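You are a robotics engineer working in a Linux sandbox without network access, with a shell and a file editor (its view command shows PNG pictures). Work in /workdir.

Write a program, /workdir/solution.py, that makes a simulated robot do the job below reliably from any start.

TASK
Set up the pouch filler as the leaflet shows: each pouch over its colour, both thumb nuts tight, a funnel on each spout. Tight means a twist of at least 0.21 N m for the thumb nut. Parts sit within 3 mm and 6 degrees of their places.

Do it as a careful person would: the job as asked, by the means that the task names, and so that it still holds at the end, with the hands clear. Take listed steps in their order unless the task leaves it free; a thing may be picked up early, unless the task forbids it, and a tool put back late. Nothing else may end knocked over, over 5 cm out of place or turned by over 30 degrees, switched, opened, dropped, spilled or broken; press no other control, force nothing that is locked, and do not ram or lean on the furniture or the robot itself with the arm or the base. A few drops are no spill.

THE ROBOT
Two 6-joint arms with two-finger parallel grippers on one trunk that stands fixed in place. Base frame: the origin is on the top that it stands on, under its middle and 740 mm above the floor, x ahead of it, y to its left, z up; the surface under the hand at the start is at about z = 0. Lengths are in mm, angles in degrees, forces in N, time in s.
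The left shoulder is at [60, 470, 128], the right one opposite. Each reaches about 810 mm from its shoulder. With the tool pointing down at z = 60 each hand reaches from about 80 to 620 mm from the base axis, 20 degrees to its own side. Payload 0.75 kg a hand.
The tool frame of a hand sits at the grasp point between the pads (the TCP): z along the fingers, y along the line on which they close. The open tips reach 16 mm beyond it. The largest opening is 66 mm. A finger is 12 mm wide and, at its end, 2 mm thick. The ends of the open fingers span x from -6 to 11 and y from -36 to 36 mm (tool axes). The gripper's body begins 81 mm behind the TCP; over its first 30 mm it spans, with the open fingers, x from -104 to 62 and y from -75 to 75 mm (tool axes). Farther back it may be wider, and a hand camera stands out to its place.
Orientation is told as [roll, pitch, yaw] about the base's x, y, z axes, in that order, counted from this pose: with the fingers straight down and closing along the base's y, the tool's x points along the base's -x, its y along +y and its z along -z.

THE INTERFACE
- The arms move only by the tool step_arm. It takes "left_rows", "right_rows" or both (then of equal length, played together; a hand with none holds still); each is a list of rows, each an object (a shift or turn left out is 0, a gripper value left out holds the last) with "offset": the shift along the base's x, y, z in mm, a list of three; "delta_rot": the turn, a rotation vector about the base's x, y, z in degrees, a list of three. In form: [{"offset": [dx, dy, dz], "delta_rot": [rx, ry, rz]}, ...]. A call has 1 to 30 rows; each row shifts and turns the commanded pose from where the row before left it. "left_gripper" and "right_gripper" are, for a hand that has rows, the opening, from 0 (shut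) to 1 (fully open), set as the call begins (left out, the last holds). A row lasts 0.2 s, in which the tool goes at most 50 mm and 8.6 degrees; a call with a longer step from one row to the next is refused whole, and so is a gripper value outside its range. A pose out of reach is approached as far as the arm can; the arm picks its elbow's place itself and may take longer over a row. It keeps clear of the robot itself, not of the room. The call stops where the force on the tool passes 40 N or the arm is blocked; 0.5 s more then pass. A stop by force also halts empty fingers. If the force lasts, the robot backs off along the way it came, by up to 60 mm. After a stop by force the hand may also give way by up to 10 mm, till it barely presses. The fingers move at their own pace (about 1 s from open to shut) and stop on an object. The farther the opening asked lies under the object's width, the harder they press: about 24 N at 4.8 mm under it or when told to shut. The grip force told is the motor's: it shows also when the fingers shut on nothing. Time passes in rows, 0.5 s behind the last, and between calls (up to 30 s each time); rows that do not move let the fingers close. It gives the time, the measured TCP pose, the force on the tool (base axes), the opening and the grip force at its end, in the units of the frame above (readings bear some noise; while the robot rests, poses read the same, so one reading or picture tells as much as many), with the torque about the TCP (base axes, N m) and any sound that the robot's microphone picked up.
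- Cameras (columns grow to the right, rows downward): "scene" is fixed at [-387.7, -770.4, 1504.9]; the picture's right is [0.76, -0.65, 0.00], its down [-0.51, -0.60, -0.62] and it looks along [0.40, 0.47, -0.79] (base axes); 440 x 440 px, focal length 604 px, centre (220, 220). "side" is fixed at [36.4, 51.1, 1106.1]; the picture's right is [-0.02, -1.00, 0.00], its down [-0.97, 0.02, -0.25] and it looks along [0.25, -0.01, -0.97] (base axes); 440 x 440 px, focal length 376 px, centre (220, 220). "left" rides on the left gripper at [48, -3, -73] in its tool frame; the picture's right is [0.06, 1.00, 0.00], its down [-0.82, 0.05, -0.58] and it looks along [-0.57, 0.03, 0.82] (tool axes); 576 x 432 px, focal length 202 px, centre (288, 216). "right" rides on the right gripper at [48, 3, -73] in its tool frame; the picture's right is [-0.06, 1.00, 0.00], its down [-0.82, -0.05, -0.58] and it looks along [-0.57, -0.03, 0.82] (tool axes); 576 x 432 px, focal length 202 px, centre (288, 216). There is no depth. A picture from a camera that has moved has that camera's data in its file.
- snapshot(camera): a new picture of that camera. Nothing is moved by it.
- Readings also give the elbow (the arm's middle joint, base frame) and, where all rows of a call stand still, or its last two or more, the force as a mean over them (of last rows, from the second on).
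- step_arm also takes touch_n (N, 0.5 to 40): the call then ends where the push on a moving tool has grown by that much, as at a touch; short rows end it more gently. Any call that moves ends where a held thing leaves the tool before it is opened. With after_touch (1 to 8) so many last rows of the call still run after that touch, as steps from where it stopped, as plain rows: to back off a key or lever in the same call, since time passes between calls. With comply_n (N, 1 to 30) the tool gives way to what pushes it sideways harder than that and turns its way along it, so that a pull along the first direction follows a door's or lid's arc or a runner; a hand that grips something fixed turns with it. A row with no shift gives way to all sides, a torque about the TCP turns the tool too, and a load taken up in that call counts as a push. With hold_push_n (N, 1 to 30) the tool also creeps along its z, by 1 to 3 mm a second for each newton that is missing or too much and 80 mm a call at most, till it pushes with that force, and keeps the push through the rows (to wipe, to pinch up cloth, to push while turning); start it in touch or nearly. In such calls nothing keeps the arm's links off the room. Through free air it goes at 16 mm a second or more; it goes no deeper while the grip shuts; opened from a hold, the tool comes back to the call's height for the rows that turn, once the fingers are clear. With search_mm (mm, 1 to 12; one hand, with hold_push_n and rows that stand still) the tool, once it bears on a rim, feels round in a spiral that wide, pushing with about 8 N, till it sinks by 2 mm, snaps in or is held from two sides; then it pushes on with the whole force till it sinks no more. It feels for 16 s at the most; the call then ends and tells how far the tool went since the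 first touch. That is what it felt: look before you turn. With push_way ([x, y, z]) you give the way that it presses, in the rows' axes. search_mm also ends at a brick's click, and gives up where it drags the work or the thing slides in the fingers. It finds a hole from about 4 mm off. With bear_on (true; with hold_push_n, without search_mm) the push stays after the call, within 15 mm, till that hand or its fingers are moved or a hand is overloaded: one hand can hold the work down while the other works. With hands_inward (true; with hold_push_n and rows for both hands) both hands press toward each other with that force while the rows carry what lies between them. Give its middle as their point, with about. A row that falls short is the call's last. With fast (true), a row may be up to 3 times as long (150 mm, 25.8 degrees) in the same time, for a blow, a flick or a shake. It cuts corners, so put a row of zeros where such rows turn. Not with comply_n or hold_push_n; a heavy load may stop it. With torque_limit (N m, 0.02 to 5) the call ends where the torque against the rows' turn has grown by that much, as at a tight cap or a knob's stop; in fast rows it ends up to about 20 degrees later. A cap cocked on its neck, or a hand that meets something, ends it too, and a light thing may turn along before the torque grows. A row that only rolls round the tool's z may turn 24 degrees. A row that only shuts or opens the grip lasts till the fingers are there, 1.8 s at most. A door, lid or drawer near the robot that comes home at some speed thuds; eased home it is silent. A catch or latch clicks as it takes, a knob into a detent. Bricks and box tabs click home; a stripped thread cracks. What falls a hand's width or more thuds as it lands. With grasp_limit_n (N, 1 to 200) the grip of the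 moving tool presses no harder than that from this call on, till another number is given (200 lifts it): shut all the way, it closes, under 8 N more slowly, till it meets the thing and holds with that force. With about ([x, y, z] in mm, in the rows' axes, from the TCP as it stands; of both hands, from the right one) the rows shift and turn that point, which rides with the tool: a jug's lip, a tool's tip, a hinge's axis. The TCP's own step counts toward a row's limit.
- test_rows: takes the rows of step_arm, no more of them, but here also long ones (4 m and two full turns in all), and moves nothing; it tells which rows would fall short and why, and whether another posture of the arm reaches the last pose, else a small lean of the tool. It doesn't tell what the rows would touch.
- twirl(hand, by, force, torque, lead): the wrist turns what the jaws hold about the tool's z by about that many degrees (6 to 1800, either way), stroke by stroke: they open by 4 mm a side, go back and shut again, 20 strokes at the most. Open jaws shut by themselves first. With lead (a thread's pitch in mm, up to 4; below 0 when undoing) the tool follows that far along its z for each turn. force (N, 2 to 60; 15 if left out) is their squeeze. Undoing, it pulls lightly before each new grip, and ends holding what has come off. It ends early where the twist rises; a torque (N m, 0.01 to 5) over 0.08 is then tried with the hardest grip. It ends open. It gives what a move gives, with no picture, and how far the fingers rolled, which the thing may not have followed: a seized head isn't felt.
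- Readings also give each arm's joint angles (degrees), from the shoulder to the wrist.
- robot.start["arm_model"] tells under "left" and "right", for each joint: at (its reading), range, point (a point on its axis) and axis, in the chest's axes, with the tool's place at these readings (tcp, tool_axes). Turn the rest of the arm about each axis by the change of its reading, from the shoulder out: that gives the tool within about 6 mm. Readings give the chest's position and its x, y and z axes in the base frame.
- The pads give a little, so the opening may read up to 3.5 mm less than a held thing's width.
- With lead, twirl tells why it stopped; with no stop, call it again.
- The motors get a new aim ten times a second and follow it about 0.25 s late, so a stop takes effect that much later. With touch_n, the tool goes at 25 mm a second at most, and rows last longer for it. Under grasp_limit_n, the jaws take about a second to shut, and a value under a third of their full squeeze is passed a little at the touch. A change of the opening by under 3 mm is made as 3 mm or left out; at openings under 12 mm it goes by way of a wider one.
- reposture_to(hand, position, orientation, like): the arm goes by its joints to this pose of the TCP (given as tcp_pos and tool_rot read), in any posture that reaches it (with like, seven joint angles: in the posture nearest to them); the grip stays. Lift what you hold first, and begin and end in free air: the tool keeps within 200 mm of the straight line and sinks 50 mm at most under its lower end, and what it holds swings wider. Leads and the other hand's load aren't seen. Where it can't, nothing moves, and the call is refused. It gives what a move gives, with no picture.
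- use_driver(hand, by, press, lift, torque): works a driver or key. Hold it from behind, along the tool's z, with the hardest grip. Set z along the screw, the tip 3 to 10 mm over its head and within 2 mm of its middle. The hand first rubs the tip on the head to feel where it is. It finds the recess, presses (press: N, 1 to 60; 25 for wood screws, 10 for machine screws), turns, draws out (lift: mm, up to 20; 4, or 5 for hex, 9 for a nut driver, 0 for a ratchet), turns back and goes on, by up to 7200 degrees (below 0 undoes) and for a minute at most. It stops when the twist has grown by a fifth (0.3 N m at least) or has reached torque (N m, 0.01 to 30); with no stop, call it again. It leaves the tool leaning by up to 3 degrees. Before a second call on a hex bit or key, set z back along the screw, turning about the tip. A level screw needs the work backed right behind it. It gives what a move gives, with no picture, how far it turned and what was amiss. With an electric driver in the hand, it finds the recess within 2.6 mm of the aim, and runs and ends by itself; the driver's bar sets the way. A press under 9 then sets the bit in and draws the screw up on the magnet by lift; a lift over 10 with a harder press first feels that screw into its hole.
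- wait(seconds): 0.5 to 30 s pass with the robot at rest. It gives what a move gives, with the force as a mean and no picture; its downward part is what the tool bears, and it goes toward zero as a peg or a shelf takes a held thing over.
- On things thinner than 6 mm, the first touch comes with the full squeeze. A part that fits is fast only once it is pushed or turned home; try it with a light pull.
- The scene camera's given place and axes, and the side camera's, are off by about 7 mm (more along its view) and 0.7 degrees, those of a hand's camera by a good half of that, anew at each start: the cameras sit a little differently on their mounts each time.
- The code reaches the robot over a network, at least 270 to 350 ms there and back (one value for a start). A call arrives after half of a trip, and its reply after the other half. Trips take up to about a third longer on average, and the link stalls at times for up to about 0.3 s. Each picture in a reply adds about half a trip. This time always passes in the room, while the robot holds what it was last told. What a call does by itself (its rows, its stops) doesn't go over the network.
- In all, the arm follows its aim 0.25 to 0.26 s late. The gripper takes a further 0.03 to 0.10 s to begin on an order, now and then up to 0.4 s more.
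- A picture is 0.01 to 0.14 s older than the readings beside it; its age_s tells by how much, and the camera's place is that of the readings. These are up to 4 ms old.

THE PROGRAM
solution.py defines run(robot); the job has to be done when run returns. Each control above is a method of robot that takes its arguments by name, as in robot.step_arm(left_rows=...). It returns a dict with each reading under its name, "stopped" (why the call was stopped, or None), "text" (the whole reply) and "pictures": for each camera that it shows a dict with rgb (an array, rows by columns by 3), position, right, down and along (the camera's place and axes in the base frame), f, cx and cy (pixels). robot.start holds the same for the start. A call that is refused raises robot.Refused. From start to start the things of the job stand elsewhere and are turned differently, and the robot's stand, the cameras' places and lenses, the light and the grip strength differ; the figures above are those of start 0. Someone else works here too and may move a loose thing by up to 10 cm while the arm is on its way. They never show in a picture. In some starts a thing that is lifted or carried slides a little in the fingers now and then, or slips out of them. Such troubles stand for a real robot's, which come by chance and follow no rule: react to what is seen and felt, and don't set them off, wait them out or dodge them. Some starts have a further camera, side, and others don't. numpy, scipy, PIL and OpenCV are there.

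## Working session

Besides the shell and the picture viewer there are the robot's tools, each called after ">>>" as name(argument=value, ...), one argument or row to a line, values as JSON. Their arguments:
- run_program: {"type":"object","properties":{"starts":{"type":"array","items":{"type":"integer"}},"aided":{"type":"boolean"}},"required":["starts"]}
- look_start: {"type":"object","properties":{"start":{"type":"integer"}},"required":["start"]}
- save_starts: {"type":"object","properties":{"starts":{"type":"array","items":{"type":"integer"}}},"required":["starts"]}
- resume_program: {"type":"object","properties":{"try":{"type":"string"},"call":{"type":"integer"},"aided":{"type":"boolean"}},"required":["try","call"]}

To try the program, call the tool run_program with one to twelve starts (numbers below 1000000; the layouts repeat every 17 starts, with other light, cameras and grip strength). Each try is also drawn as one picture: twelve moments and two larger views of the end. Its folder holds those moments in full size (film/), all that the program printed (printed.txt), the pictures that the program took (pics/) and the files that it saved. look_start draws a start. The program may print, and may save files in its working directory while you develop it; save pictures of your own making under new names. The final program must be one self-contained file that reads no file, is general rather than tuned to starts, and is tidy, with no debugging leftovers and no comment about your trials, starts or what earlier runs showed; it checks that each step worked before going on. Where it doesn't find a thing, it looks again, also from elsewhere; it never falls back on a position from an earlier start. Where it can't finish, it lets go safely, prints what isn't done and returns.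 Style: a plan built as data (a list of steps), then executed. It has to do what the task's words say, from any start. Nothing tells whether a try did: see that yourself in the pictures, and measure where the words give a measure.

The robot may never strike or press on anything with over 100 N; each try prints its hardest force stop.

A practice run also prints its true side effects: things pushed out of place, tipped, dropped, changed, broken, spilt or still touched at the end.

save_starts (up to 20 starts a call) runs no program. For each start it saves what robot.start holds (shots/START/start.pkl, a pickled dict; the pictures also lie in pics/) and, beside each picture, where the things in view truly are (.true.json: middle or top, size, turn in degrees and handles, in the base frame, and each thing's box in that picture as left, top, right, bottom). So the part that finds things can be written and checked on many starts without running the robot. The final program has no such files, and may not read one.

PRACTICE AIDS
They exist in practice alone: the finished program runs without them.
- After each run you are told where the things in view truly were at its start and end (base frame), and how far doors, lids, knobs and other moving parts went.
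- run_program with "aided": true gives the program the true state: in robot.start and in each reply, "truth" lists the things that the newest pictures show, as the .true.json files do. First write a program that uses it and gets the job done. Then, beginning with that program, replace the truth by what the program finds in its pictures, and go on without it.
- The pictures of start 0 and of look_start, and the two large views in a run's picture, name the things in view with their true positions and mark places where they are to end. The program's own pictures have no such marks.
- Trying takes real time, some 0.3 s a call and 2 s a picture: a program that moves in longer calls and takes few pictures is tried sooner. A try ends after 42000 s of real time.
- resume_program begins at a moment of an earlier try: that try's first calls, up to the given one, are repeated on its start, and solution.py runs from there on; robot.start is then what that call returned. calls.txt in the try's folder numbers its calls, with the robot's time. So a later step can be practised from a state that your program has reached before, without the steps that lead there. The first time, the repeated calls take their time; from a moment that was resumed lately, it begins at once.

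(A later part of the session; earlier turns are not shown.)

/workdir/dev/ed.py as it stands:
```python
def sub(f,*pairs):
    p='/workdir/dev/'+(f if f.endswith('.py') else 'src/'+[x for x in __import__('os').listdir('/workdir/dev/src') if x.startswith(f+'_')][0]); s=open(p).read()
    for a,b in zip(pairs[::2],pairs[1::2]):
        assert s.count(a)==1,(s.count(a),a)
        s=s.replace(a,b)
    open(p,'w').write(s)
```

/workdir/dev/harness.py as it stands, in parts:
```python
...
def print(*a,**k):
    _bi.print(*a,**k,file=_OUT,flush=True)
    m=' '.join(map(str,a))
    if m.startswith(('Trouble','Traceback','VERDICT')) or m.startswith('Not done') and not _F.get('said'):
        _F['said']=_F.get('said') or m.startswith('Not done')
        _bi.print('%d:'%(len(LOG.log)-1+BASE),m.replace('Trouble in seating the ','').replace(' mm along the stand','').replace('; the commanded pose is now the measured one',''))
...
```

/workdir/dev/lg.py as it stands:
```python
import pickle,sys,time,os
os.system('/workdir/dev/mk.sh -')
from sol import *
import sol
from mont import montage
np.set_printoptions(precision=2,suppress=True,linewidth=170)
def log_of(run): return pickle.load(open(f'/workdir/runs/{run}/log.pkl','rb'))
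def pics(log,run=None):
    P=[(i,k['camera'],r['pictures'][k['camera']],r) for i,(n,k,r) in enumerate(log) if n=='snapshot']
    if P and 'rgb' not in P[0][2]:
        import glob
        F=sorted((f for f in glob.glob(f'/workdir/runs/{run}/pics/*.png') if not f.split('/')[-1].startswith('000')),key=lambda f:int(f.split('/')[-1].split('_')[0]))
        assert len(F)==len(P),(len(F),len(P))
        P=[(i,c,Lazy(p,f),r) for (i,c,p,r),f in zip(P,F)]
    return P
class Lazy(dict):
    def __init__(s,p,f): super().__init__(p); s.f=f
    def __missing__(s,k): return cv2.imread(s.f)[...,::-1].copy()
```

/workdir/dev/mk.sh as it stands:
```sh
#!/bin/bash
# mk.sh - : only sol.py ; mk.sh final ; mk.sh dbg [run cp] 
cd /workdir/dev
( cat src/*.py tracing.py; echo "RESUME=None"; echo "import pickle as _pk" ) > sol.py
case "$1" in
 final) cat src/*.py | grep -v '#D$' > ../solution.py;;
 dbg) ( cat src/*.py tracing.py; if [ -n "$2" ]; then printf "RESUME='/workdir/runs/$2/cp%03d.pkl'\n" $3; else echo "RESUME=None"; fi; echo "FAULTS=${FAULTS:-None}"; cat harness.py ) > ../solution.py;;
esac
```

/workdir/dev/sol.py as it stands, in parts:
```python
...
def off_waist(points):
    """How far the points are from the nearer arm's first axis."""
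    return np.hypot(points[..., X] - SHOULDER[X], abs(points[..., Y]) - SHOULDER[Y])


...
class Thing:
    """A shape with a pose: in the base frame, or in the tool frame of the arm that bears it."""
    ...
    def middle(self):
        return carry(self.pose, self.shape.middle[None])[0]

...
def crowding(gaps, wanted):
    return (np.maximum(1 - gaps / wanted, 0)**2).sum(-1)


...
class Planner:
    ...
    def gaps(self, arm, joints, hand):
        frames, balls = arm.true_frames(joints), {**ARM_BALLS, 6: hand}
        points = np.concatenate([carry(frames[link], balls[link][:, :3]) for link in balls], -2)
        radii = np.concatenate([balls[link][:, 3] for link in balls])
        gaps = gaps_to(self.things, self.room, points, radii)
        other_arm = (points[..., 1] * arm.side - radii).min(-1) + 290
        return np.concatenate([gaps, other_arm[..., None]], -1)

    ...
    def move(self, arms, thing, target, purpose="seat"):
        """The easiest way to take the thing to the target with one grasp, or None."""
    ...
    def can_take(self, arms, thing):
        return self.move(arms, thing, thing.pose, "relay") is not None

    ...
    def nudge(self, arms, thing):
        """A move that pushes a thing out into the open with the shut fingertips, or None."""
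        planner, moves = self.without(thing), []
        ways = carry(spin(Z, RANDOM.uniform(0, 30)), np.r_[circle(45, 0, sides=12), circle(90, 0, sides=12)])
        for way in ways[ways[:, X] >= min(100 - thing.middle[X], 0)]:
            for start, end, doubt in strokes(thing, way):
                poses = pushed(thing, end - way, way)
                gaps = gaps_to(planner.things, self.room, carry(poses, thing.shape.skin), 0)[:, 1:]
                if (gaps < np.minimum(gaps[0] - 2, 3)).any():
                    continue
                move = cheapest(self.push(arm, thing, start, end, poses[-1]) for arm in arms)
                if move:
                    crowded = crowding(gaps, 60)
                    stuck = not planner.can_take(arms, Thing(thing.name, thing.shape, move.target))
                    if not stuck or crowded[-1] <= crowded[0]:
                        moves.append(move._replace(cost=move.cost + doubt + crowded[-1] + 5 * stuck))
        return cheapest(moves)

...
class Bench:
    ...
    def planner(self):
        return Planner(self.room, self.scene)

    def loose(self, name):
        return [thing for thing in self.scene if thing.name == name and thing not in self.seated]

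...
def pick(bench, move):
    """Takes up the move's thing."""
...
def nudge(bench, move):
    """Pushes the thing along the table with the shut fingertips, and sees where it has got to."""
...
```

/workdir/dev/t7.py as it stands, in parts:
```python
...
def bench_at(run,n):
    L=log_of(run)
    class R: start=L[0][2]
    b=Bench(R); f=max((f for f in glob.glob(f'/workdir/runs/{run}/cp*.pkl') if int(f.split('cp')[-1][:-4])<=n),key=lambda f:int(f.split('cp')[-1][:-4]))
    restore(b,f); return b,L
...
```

View /workdir/v/a.png

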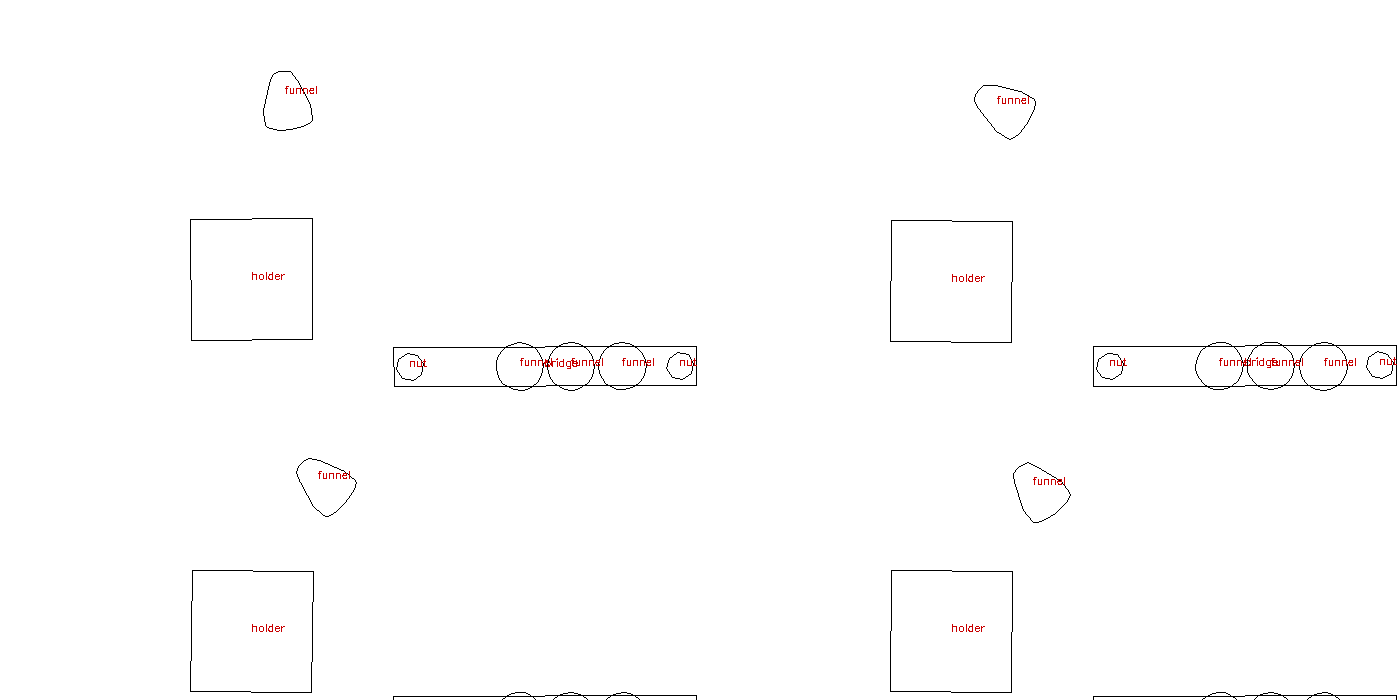

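```bash
cd /workdir/dev; cat t17.py; cat t19.py; cat src/b_shapes.py | sed -n 95,172p
```

```text
from t7 import *
import re,collections
def cases(seed=0,per=3):
    rng=np.random.default_rng(seed)
    for run in sorted(os.listdir('/workdir/runs')):
        if run[:3] not in('020','021'): continue
        txt=open(f'/workdir/runs/{run}/out.txt').read(); L=log_of(run)
        class R: start=L[0][2]
        for m in re.finditer(r'cp (\d+) STEP (\w+) (\w+) \S+ \[ *(\S+) +(\S+) *\] \[ *(\S+) +(\S+) *\]',txt):
            b=Bench(R); _,plan=restore(b,f'/workdir/runs/{run}/cp{int(m[1]):03d}.pkl'); a=np.array([float(m[4]),float(m[5])]); z=np.array([float(m[6]),float(m[7])])
            t=min(b.loose(m[2]),key=lambda t:norm(t.middle[:2]-a)); yield run,b,plan,t,a,z,rng
def dropped(b,t,a,z,rng):
    for _ in range(50):
        rest=t.shape.rests[-1] if t.name!='nut' else [np.eye(4),t.shape.rests[1],lying(spin(X,180),t.shape.corners)][rng.integers(3)]
        p=spin(Z,rng.uniform(0,360))@rest; p=shift(*(a+(z-a)*rng.random()+rng.normal(size=2)*55-carry(p,t.shape.middle[None])[0,:2]))@p
        g=gaps_to(b.planner.without(t).things,b.room,carry(p,t.shape.skin),0)[1:]
        if g.min()>0 and carry(p,t.shape.skin)[:,0].min()>0: t.pose=p; return True
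if __name__=='__main__':
    C=collections.defaultdict(collections.Counter)
    for run,b,plan,t,a,z,rng in cases():
      for _ in range(3):
        if not dropped(b,t,a,z,rng): continue
        pl=b.planner; nm='pouch' if t.name in POUCHES else t.name
        if pl.can_take(b.arms,t): C[nm]['ok']+=1; continue
        hard=Planner(b.room,[x for x in b.scene if x.name not in PARTS or x in b.seated or x is t])
        if hard.can_take(b.arms,t): C[nm]['loose']+=1; continue
        bare=Planner(b.room,[t])
        if not bare.can_take(b.arms,t): C[nm]['reach/clutter']+=1; print(nm,t.middle.round(),t.pose[:3,2]); continue
        why=[x.name for x in hard.things if x is not t and hard.without(x).can_take(b.arms,t)]
        C[nm][why[0] if why else 'several']+=1
    for k,v in C.items(): print(k,dict(v))
from t17 import *
C=collections.defaultdict(collections.Counter); tt=[]
for run,b,plan,t,a,z,rng in cases():
  for _ in range(3):
    if not dropped(b,t,a,z,rng): continue
    pl=b.planner; nm='pouch' if t.name in POUCHES else t.name
    if pl.can_take(b.arms,t): C[nm]['ok']+=1; continue
    t0=time.time(); m=pl.nudge(b.arms,t); tt.append(time.time()-t0)
    if m:
        ok=pl.without(t).can_take(b.arms,Thing(t.name,t.shape,m.target)); st=m.pick[2,3]-m.place[2,3]; kind='behind' if st<1 else 'top' if norm((m.pick@shift(*PAD))[:2,3]-t.middle[:2])<3 else 'edge'; C[nm][kind+('' if ok else '-stuck')]+=1
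        if not ok: print('stuck',run,nm,t.middle.round(),t.pose[:3,2],m.cost,(m.place-m.pick)[:3,3])
    else: C[nm]['none']+=1; print('none',run,nm,t.middle.round(),t.pose[:3,2],b.stand.middle.round())
for k,v in C.items(): print(k,dict(v))
print(np.mean(tt),max(tt))

def lying(turn, corners):
    """The pose in which a shape, turned like this, rests on the table."""
    return shift(z=-carry(turn, corners)[:, 2].min()) @ turn


def pouch_shape(colour):
    along = np.sin(np.linspace(0, 2 * np.pi, 16, endpoint=False))
    along = np.arcsin(along) / (np.pi / 2)
    across = np.where(abs(np.arange(16) - 8) < 4, -1, 1) * (1 - along**2)
    sections = ((0, 37.8, 15), (25, 40.6, 18.7), (55, 43.4, 13.5), (80, 44.9, 4.9), (98, 43, 1.3))
    body = np.concatenate([np.c_[half_width * along, half_depth * across, np.full(16, z)]
                           for z, half_width, half_depth in sections])
    body = carry(spin(Z, -0.8), body)
    return Shape((colour, body), ("pale", lathe((7.9, 101.6), (7.9, 106.4), sides=16)),
                 ("pale", lathe((4.55, 106.4), (4.55, 118.1), sides=16)),
                 rests=(np.eye(4), lying(spin(X, 98), body)), rough=2.2)


def finger_shape(sign):
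    """A finger in the tool frame, with its gripping face at y = 0."""
    blade = np.array([(9, 0.3, 16.7), (-1.3, 0, 15.9), (-1.3, 2, 15.9), (-27.6, 7.3, -57),
                      (9.4, 38, -37), (-22, 30, -57)])
    pieces = blade, block(50, 66, -68, -41, y=41), np.r_[blade[[0, 3, 4]], [(22, 8, -46)]]
    return Shape(*[("dark", piece * (1, sign, 1)) for piece in pieces],
                 trusted=lambda x, y, z: (z > -25) & (abs(y) < 14))


POST_X, POST_SHOULDER, POST_TOP, DECK = 150.0, 119.3, 141.0, 14.0
SLOTS_X = 57.0 * np.array([-1.5, -0.5, 0.5, 1.5])
BRIDGE_THICK = 10.0

STAND = Shape(
    ("pale", block(334.9, 130.1, 0, DECK)),
    *[("pale", lathe((radius, low), (radius, high), x=x, sides=12)) for x in (-POST_X, POST_X)
      for radius, low, high in ((8, DECK, POST_SHOULDER), (3.9, POST_SHOULDER, 140.4))],
    trusted=lambda x, y, z: (z > 110) | (z > DECK - 0.01) & ((abs(x) > 165) | (abs(y) > 60)))
RACK = Shape(("white", block(235.7, 103, 0, 40.3)), trusted=lambda x, y, z: z > 25)
BRIDGE = Shape(("blue", block(336.3, 44, 0, BRIDGE_THICK)), trusted=lambda x, y, z: z > 1,
               holes=[rim(12.65, BRIDGE_THICK, x, 16) for x in SLOTS_X]
               + [rim(5.1, BRIDGE_THICK, x, 8) for x in (-POST_X, POST_X)])
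KNOB = lathe((15.2, 6), (15.2, 19.2), sides=8)
NUT = Shape(("dark", KNOB), ("brass", lathe((9, 0), (9, 6), sides=8)), period=45,
            trusted=lambda x, y, z: (np.hypot(x, y) > 12) | (z < 1),
            rests=(np.eye(4), lying(spin(Y, 90) @ spin(Z, 22.5), KNOB), lying(spin(Y, 180), KNOB)))
FUNNEL_PIECES = [lathe((26.3, 56.3), (26.3, 40), (13.5, 18)), lathe((15.8, 9.5), (15.8, 17)),
                 lathe((10.5, 0), (10.5, 18))]
FUNNEL = Shape(*[("pale", piece) for piece in FUNNEL_PIECES], period=0,
               rests=(np.eye(4), lying(spin(Y, 72), np.concatenate(FUNNEL_PIECES))))
POUCHES = {colour: pouch_shape(colour) for colour in ("kale", "carrot")}
HOLDER = Shape(("dark", block(134.7, 134.7, 0, 13.7)), trusted=lambda x, y, z: z > 13, period=90)
FINGERS = {sign: finger_shape(sign) for sign in (-1, 1)}
PAD = np.array([3.8, 0.0, 12.3])


class Thing:
    """A shape with a pose: in the base frame, or in the tool frame of the arm that bears it."""

    def __init__(self, name, shape, pose, bearer=None):
        self.name, self.shape, self.pose, self.bearer = name, shape, pose, bearer
        self.error = np.zeros(6)

    @property
    def middle(self):
        return carry(self.pose, self.shape.middle[None])[0]

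    def top_over(self, points):
        """The points of its upper side above or below these, and of the table where it has none."""
        columns = points[:, None] * (1, 1, 0) + np.outer(np.arange(self.middle[Z] + 60, 0, -1), UP)
        inside = self.shape.distance(carry(inv(self.pose), columns)) < 0
        return columns[np.arange(len(points)), np.where(inside.any(1), inside.argmax(1), -1)]

    @property
    def pivot(self):
        """The frame in which its pose is in doubt: upright at its origin, or along it at the pads."""
        if self.bearer:
            return shift(*PAD) @ spin(Y, np.degrees(np.arctan2(self.pose[0, 2], self.pose[2, 2])))
        return shift(*self.pose[:3, 3])
```

```bash
cd /workdir/dev; cat > /tmp/e1.py <<'EOF'
from ed import sub
sub('e','''        fit = (spare.min(-1) > 0) & (abs(tools[..., 2, 1]) < 0.2) & (tools[..., 2, 2] < 0.1)
''','''        fit = (spare.min(-1) > 0) & (abs(tools[..., 2, 1]) < 0.55) & (tools[..., 2, 2] < 0.1)
''','''        cost = (4 * crowding(gaps[:, 1:], 30) + crowding(spare[fit], 15) + 2 * (1 + tools[fit][:, 2, 2])
                + np.maximum(tools[fit][:, 2, 0], 0) + 20 * np.ptp(ways[fit][..., :3, 2], axis=1).max(1))
''','''        backward, aslant, upward = tools[fit][:, 2, :3].T
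        cost = (4 * crowding(gaps[:, 1:], 30) + crowding(spare[fit], 15) + 2 * (1 + upward) + backward.clip(0)
                + 20 * (abs(aslant) - 0.2).clip(0) + 20 * np.ptp(ways[fit][..., :3, 2], axis=1).max(1))
''')
EOF
python3 /tmp/e1.py 2>&1 || (cp /tmp/e1.py . && python3 e1.py; rm e1.py); ./mk.sh -
cat > t21.py <<'EOF'
from t7 import *
for cp in (1305,1388,1442,1525,1610,1693,1862):
    b,L=bench_at('027_start89',cp); t=b.loose('funnel')[0]; m=b.planner.move(b.arms,t,t.pose,'relay'); print(cp,t.middle.round(),t.pose[:3,2].round(2),m and (round(m.cost,1),m.pick[2,:3].round(2)))
    n=b.planner.nudge(b.arms,t); print('   ',n and (round(n.cost,1),n.pick[:3,3].round(),(n.place-n.pick)[:3,3].round()))
EOF
python3 t21.py
```

```text
Traceback (most recent call last):
  File "/tmp/e1.py", line 1, in <module>
    from ed import sub
ModuleNotFoundError: No module named 'ed'
1305 [651. 283.  22.] [-0.94 -0.14  0.31] (np.float64(9.2), array([ 0.19,  0.29, -0.94]))
    (np.float64(3.2), array([615., 249.,  21.]), array([35., 41.,  0.]))
1388 [642. 266.  21.] [-0.51 -0.8   0.31] None
    None
1442 [642. 266.  21.] [-0.51 -0.8   0.31] None
    None
1525 [619. 263.  22.] [-0.89 -0.32  0.31] (np.float64(12.5), array([-0.16,  0.42, -0.89]))
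    (np.float64(2.7), array([586., 227.,  22.]), array([33., 43.,  0.]))
1610 [613. 243.  22.] [-0.63 -0.7   0.32] (np.float64(22.2), array([-0.32,  0.47, -0.83]))
    None
1693 [605. 227.  22.] [-0.75 -0.58  0.32] None
    None
1862 [606. 226.  22.] [-0.75 -0.58  0.31] None
    None
```

```bash
cd /workdir/dev; cat > e1.py <<'EOF'
from ed import sub
sub('e','''                    crowded = crowding(gaps, 60)
                    stuck = not planner.can_take(arms, Thing(thing.name, thing.shape, move.target))
                    if not stuck or crowded[-1] <= crowded[0]:
                        moves.append(move._replace(cost=move.cost + doubt + crowded[-1] + 5 * stuck))
''','''                    awkward = crowding(gaps, 60) + (off_waist(poses[:, :3, 3]) - 530).clip(0) / 25
                    stuck = not planner.can_take(arms, Thing(thing.name, thing.shape, move.target))
                    if not stuck or awkward[-1] <= awkward[0]:
                        moves.append(move._replace(cost=move.cost + doubt + awkward[-1] + 5 * stuck))
''')
EOF
python3 e1.py; ./mk.sh -; python3 t21.py; time python3 t19.py 2>&1 | tail -40
```

```text
1305 [651. 283.  22.] [-0.94 -0.14  0.31] (np.float64(9.2), array([ 0.19,  0.29, -0.94]))
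    (np.float64(5.7), array([645., 318.,  21.]), array([-65., -75.,   0.]))
1388 [642. 266.  21.] [-0.51 -0.8   0.31] None
    None
1442 [642. 266.  21.] [-0.51 -0.8   0.31] None
    None
1525 [619. 263.  22.] [-0.89 -0.32  0.31] (np.float64(12.5), array([-0.16,  0.42, -0.89]))
    (np.float64(6.8), array([586., 227.,  22.]), array([33., 43.,  0.]))
1610 [613. 243.  22.] [-0.63 -0.7   0.32] (np.float64(22.2), array([-0.32,  0.47, -0.83]))
    None
1693 [605. 227.  22.] [-0.75 -0.58  0.32] None
    None
1862 [606. 226.  22.] [-0.75 -0.58  0.31] None
    None
stuck 021_start45 bridge [363. -76.   5.] [0. 0. 1.] 12.210203521198299 [-69.12  70.87   0.  ]
stuck 021_start45 bridge [392. -56.   5.] [0. 0. 1.] 12.195078181611837 [-46.51 -27.44   0.  ]
rack {'ok': 41, 'behind': 1}
pouch {'ok': 131, 'behind': 10, 'edge': 4}
bridge {'ok': 26, 'behind': 2, 'behind-stuck': 2}
nut {'ok': 67, 'behind': 2}
funnel {'ok': 110, 'edge': 1}
5.192657871679827 12.034431219100952
real	2m25.114s
user	4m40.767s
sys	0m0.391s
```

```bash
cd /workdir/dev; cat t12.py; cat harness.py; cat tracing.py | head -80
```

```text
from lg import *
def first_views(run):
    L=log_of(run)
    class R: start=L[0][2]
    b=Bench(R); P=pics(L,run)[:24]; V=[]
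    for a in b.arms:
        Q=[p for i,c,p,r in P if c==a.hand]; a.tone=table_tone(Q); V+=[View(a,p,66) for p in Q]
    T={}
    for e in L[:P[-1][0]+1]:
        if isinstance(e[2],dict):
            for t in e[2].get('truth') or []: T[t['name'],tuple(np.round(np.array(t['centre'])/20))]=t
    return b,V,list(T.values())
if __name__=='__main__':
  for run in sys.argv[1:]:
    b,V,T=first_views(run); tb=[t for t in T if 'bridge' in t['name']][0]; print(run,tb['centre'],tb['yaw'])
    for W in V,V[:12],V[12:]:
        g=guesses(W,BRIDGE,True,1,-1)[0]; print('  guess',g[:2,3].round(),heading_of(g).round())
    for a,W in zip(b.arms,(V[:12],V[12:])):
        print('  views',[guesses([v],BRIDGE,True,1,-1)[0][:2,3].round().astype(int).tolist() for v in W])


import pickle as _pk, time as _time, traceback as _tb, builtins as _bi
np.set_printoptions(precision=2,suppress=True,linewidth=170)
_OUT=open('out.txt','w')
def print(*a,**k):
    _bi.print(*a,**k,file=_OUT,flush=True)
    m=' '.join(map(str,a))
    if m.startswith(('Trouble','Traceback','VERDICT')) or m.startswith('Not done') and not _F.get('said'):
        _F['said']=_F.get('said') or m.startswith('Not done')
        _bi.print('%d:'%(len(LOG.log)-1+BASE),m.replace('Trouble in seating the ','').replace(' mm along the stand','').replace('; the commanded pose is now the measured one',''))
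class Logged:
    def __init__(s,robot):
        s._r=robot; s.start=_pk.load(open(RESUME.rsplit('/',1)[0]+'/log.pkl','rb'))[0][2] if RESUME else robot.start; s.Refused=robot.Refused; s.log=[('start',{},s.start)]; s.truth={}
    def __getattr__(s,n):
        f=getattr(s._r,n)
        def g(**k):
            try: r=f(**k)
            except s.Refused as e:
                s.log.append((n,k,str(e))); raise
            s.log.append((n,k,{**r,'pictures':{c:{a:b for a,b in p.items() if a!='rgb'} for c,p in (r.get('pictures') or {}).items()}}))
            if r.get('truth'): s.truth=r['truth']
            return r
        return g
def verdict(T):
    st=[t for t in T if 'stand' in t['name']]
    if not st: return ''
    S=shift(*st[0]['centre'][:2],0)@spin(Z,st[0]['yaw']%180); out=[]
    for t in T:
        k=[k for k in ('rack','bridge','pouch','nut','small funnel') if k in t['name']]
        if not k: continue
        k=k[0]; p=carry(inv(S),np.array([t['centre']]))[0]
        xs={'rack':[0],'bridge':[0],'nut':[-150,150]}.get(k,SLOTS_X); x=min(xs,key=lambda x:abs(x-p[0]))
        d=p-(x,0,{'rack':28,'bridge':124,'pouch':72,'nut':139}.get(k,148)); y=(t['yaw']-st[0]['yaw']+90*(k=='pouch')+90)%180-90 if k in('rack','bridge','pouch') else 0
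        out.append('%s%.1f%s%s'%(k[-6:][0],norm(d),'y%d'%y if abs(y)>1 else '','t%d'%t['tilt'] if t['tilt']>1 else ''))
    return ' '.join(out)
_play=Arm.play; _F=dict(thing=None,left=0,rng=None,n=0)
def _faulty(s,poses,opening=None,**o):
    if FAULTS and s.held and opening is None and len(poses)>=5:
        rng=_F['rng']=_F['rng'] or np.random.default_rng(int(abs(LOG.start['left_tcp_pos'][1]*1000+LOG.start['right_tcp_pos'][0]*10))+FAULTS[2])
        if _F['thing']!=id(s.held.pose) and _F['thing'] is not s.held or _F.get('free'):
            _F.update(thing=s.held,free=False,left=int(rng.integers(2,6)) if rng.random()<FAULTS[0] and _F['n']<FAULTS[1] else -1)
        _F['left']-=1
        if _F['left']==0:
            _F['n']+=1; _play(s,poses[:int(rng.integers(1,len(poses)+1))]); _play(s,[s.aim]*3,min(s.opening+16,66)); _play(s,[s.aim]*3,0)
            raise Trouble('INJECTED drop of %s at %s'%(s.held.name,(s.tool@s.held.pose)[:3,3].round()))
    if not s.held: _F['free']=True
    return _play(s,poses,opening,**o)
Arm.play=_faulty
_possible=possible_moves
def possible_moves(b,plan,step):
    if FAULTS and FAULTS[3:] and FAULTS[3]:
        for t in b.loose(step.name):
            if tilt_of(t.pose)>60 and t not in strays(b) and not _F.get(t.name): _F[t.name]=1; yield b.planner.nudge(b.arms,t)
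    yield from _possible(b,plan,step)
_nudge=nudge
def nudge(b,m):
    T=lambda:[(x['centre'],x['tilt']) for x in LOG.truth or [] if TN.get(m.thing.name,m.thing.name) in x['name'] and norm(x['centre']-m.thing.middle)<110]
    A=T(); _nudge(b,m); print('VERDICT nudge',m.thing.name,(m.place-m.pick)[:3,3].round(),A,T())
_insert=insert
def insert(arm,goal,depth):
    if FAULTS and FAULTS[4:] and arm.held.name=='funnel' and np.random.random()<FAULTS[4]:
        a=np.random.random()*6.283; goal=shift(3.3*np.cos(a),3.3*np.sin(a))@goal; print('    BIAS %.0f'%np.degrees(a),end='')
    return _insert(arm,goal,depth)
_run=run
def run(robot):
    r=Logged(robot); globals()['LOG']=r; t0=_time.process_time()
    try: _run(r)
    except Exception: print('Traceback',_tb.format_exc()[-900:])
    finally: _pk.dump(r.log,open('log.pkl','wb'))
    print('VERDICT',verdict(r.truth),'cpu %.0f'%(_time.process_time()-t0))


TR=[]
def draw(v,scene,k=1,reach=2.5):
    im=cv2.resize(v.image[...,:3].astype(np.uint8),None,fx=k,fy=k,interpolation=cv2.INTER_CUBIC)
    for t in scene+v.fingers:
        if t.bearer not in(None,v.arm) or t.name=='leaflet': continue
        m=v.match(t,scene,reach)
        if m:
            for p,f,o in zip(v.project(m.points)[0],m.found,m.offsets):
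                cv2.circle(im,tuple(np.round(((p+.5)*k-.5)*8).astype(int)),7 if k>1 else 5,(0,255,0) if f and abs(o)<.7 else (255,255,0) if f else (255,0,0),-1,shift=3)
    return im
TN={'funnel':'small funnel','kale':'kale pouch','carrot':'carrot pouch'}
def err(t,p):
    mid=carry(p,t.shape.middle[None])[0]
    c=[x for x in LOG.truth or [] if TN.get(t.name,t.name) in x['name']]
    if not c: return ''
    c=min(c,key=lambda x:norm(x['centre']-mid)); d=(heading_of(p)-c['yaw']+90)%180-90
    return ' e%s y%.1f t%.1f/%s'%((mid-c['centre']-GAUGE).round(1),d if t.shape.period>45 else 0,tilt_of(p),c['tilt'])
GAUGE=np.zeros(3)
def trace(bench,view,*things):
    out=''; tag=__import__('sys')._getframe(2).f_code.co_name
    if tag=='views_of': return
    if tag=='seat' or tag=='measure': things=(max([bench.stand,*bench.seated],key=lambda t:support([view],bench.scene,t)[1]),)+things
    for t in things:
        if t: out+=' %s s%.2f/%d'%(t.name,*support([view],bench.scene,t))+err(t,view.tool@t.pose if t.bearer else t.pose)
    n=len(LOG.log)-1+BASE; print(' %d %s'%(n,tag),out,'slip',view.arm.slip.round(1))
    cv2.imwrite('t%03d_%s.jpg'%(n,tag),draw(view,bench.scene,2)[...,::-1])
def trace_survey(t,share,size):
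    if share<.6: print('  survey',t.name,t.middle.round(),'%.2f/%d'%(share,size))
def trace_scene(b):
    global GAUGE
    c=[x for e in LOG.log if isinstance(e[2],dict) for x in e[2].get('truth') or [] if 'stand' in x['name']]
    if c and b.stand: GAUGE=np.r_[(b.stand.middle-c[-1]['centre'])[:2],0]
    print('scene',*['%s%s%s'%(t.name[:3],t.middle[:2].round().astype(int),'T%d'%tilt_of(t.pose) if tilt_of(t.pose)>3 else '') for t in b.scene if t not in b.seated and t.name in KINDS],'gauge',GAUGE[:2].round(1))
BASE=0
def checkpoint(b,plan):
    n=len(LOG.log)-1+BASE; i=lambda t:b.scene.index(t) if t in b.scene else None
    D=dict(n=n,gauge=GAUGE,arms=[{k:v for k,v in a.__dict__.items() if k not in('robot','held')} for a in b.arms],busy=b.busy and b.busy.hand,
      scene=[(t.name,t.pose,t.shape.corners if t.name=='leaflet' else None) for t in b.scene],seated={i(t):p for t,p in b.seated.items()},
      room={k:v for k,v in b.room.__dict__.items() if k!='leaflets'},plan=[(s.name,i(getattr(s,'thing',None))) for s in plan])
    _pk.dump(D,open('cp%03d.pkl'%n,'wb')); print('cp',n,end=' ')
def restore(b,path=None):
    global GAUGE,BASE
    D=_pk.load(open(path or RESUME,'rb')); GAUGE=D['gauge']; BASE=D['n']
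    for a,d in zip(b.arms,D['arms']): a.__dict__.update(d)
    b.busy=next((a for a in b.arms if a.hand==D['busy']),None)
    b.scene=[Thing(n,Shape(('pale',c)) if n=='leaflet' else KINDS[n][0],p) for n,p,c in D['scene']]
    b.seated={b.scene[i]:p for i,p in D['seated'].items()}; b.stand=b.loose('stand')[0]
    b.room=Room.__new__(Room); b.room.lasting=None; b.room.__dict__.update(D['room'])
    tk=((b.room.clutter<=-4)&b.room.within(25)).astype(np.uint8); tk=cv2.morphologyEx(tk,cv2.MORPH_OPEN,np.ones((3,3))); b.room.lasting=b.room.clutter=distances(tk)-distances(1-tk)-4
    plan=make_plan(['carrot','carrot','kale','kale'])
    for s,(n,i) in zip(plan,D['plan']): s.thing=None if i is None else b.scene[i]
    return b,plan
FINDS=[]
def trace_find(scored): FINDS[:]=sorted(scored,key=lambda x:-x[0])
```

```bash
cd /workdir/dev; rm -f e1.py; FAULTS="(0,0,0,0,0.5)" ./mk.sh dbg; python3 -c "import ast;ast.parse(open('/workdir/solution.py').read())"; df -h /workdir | tail -1; du -sh /workdir/runs
```

```text
/dev/vda        252G  8.2G   74G  11% /
6.6G	/workdir/runs
```

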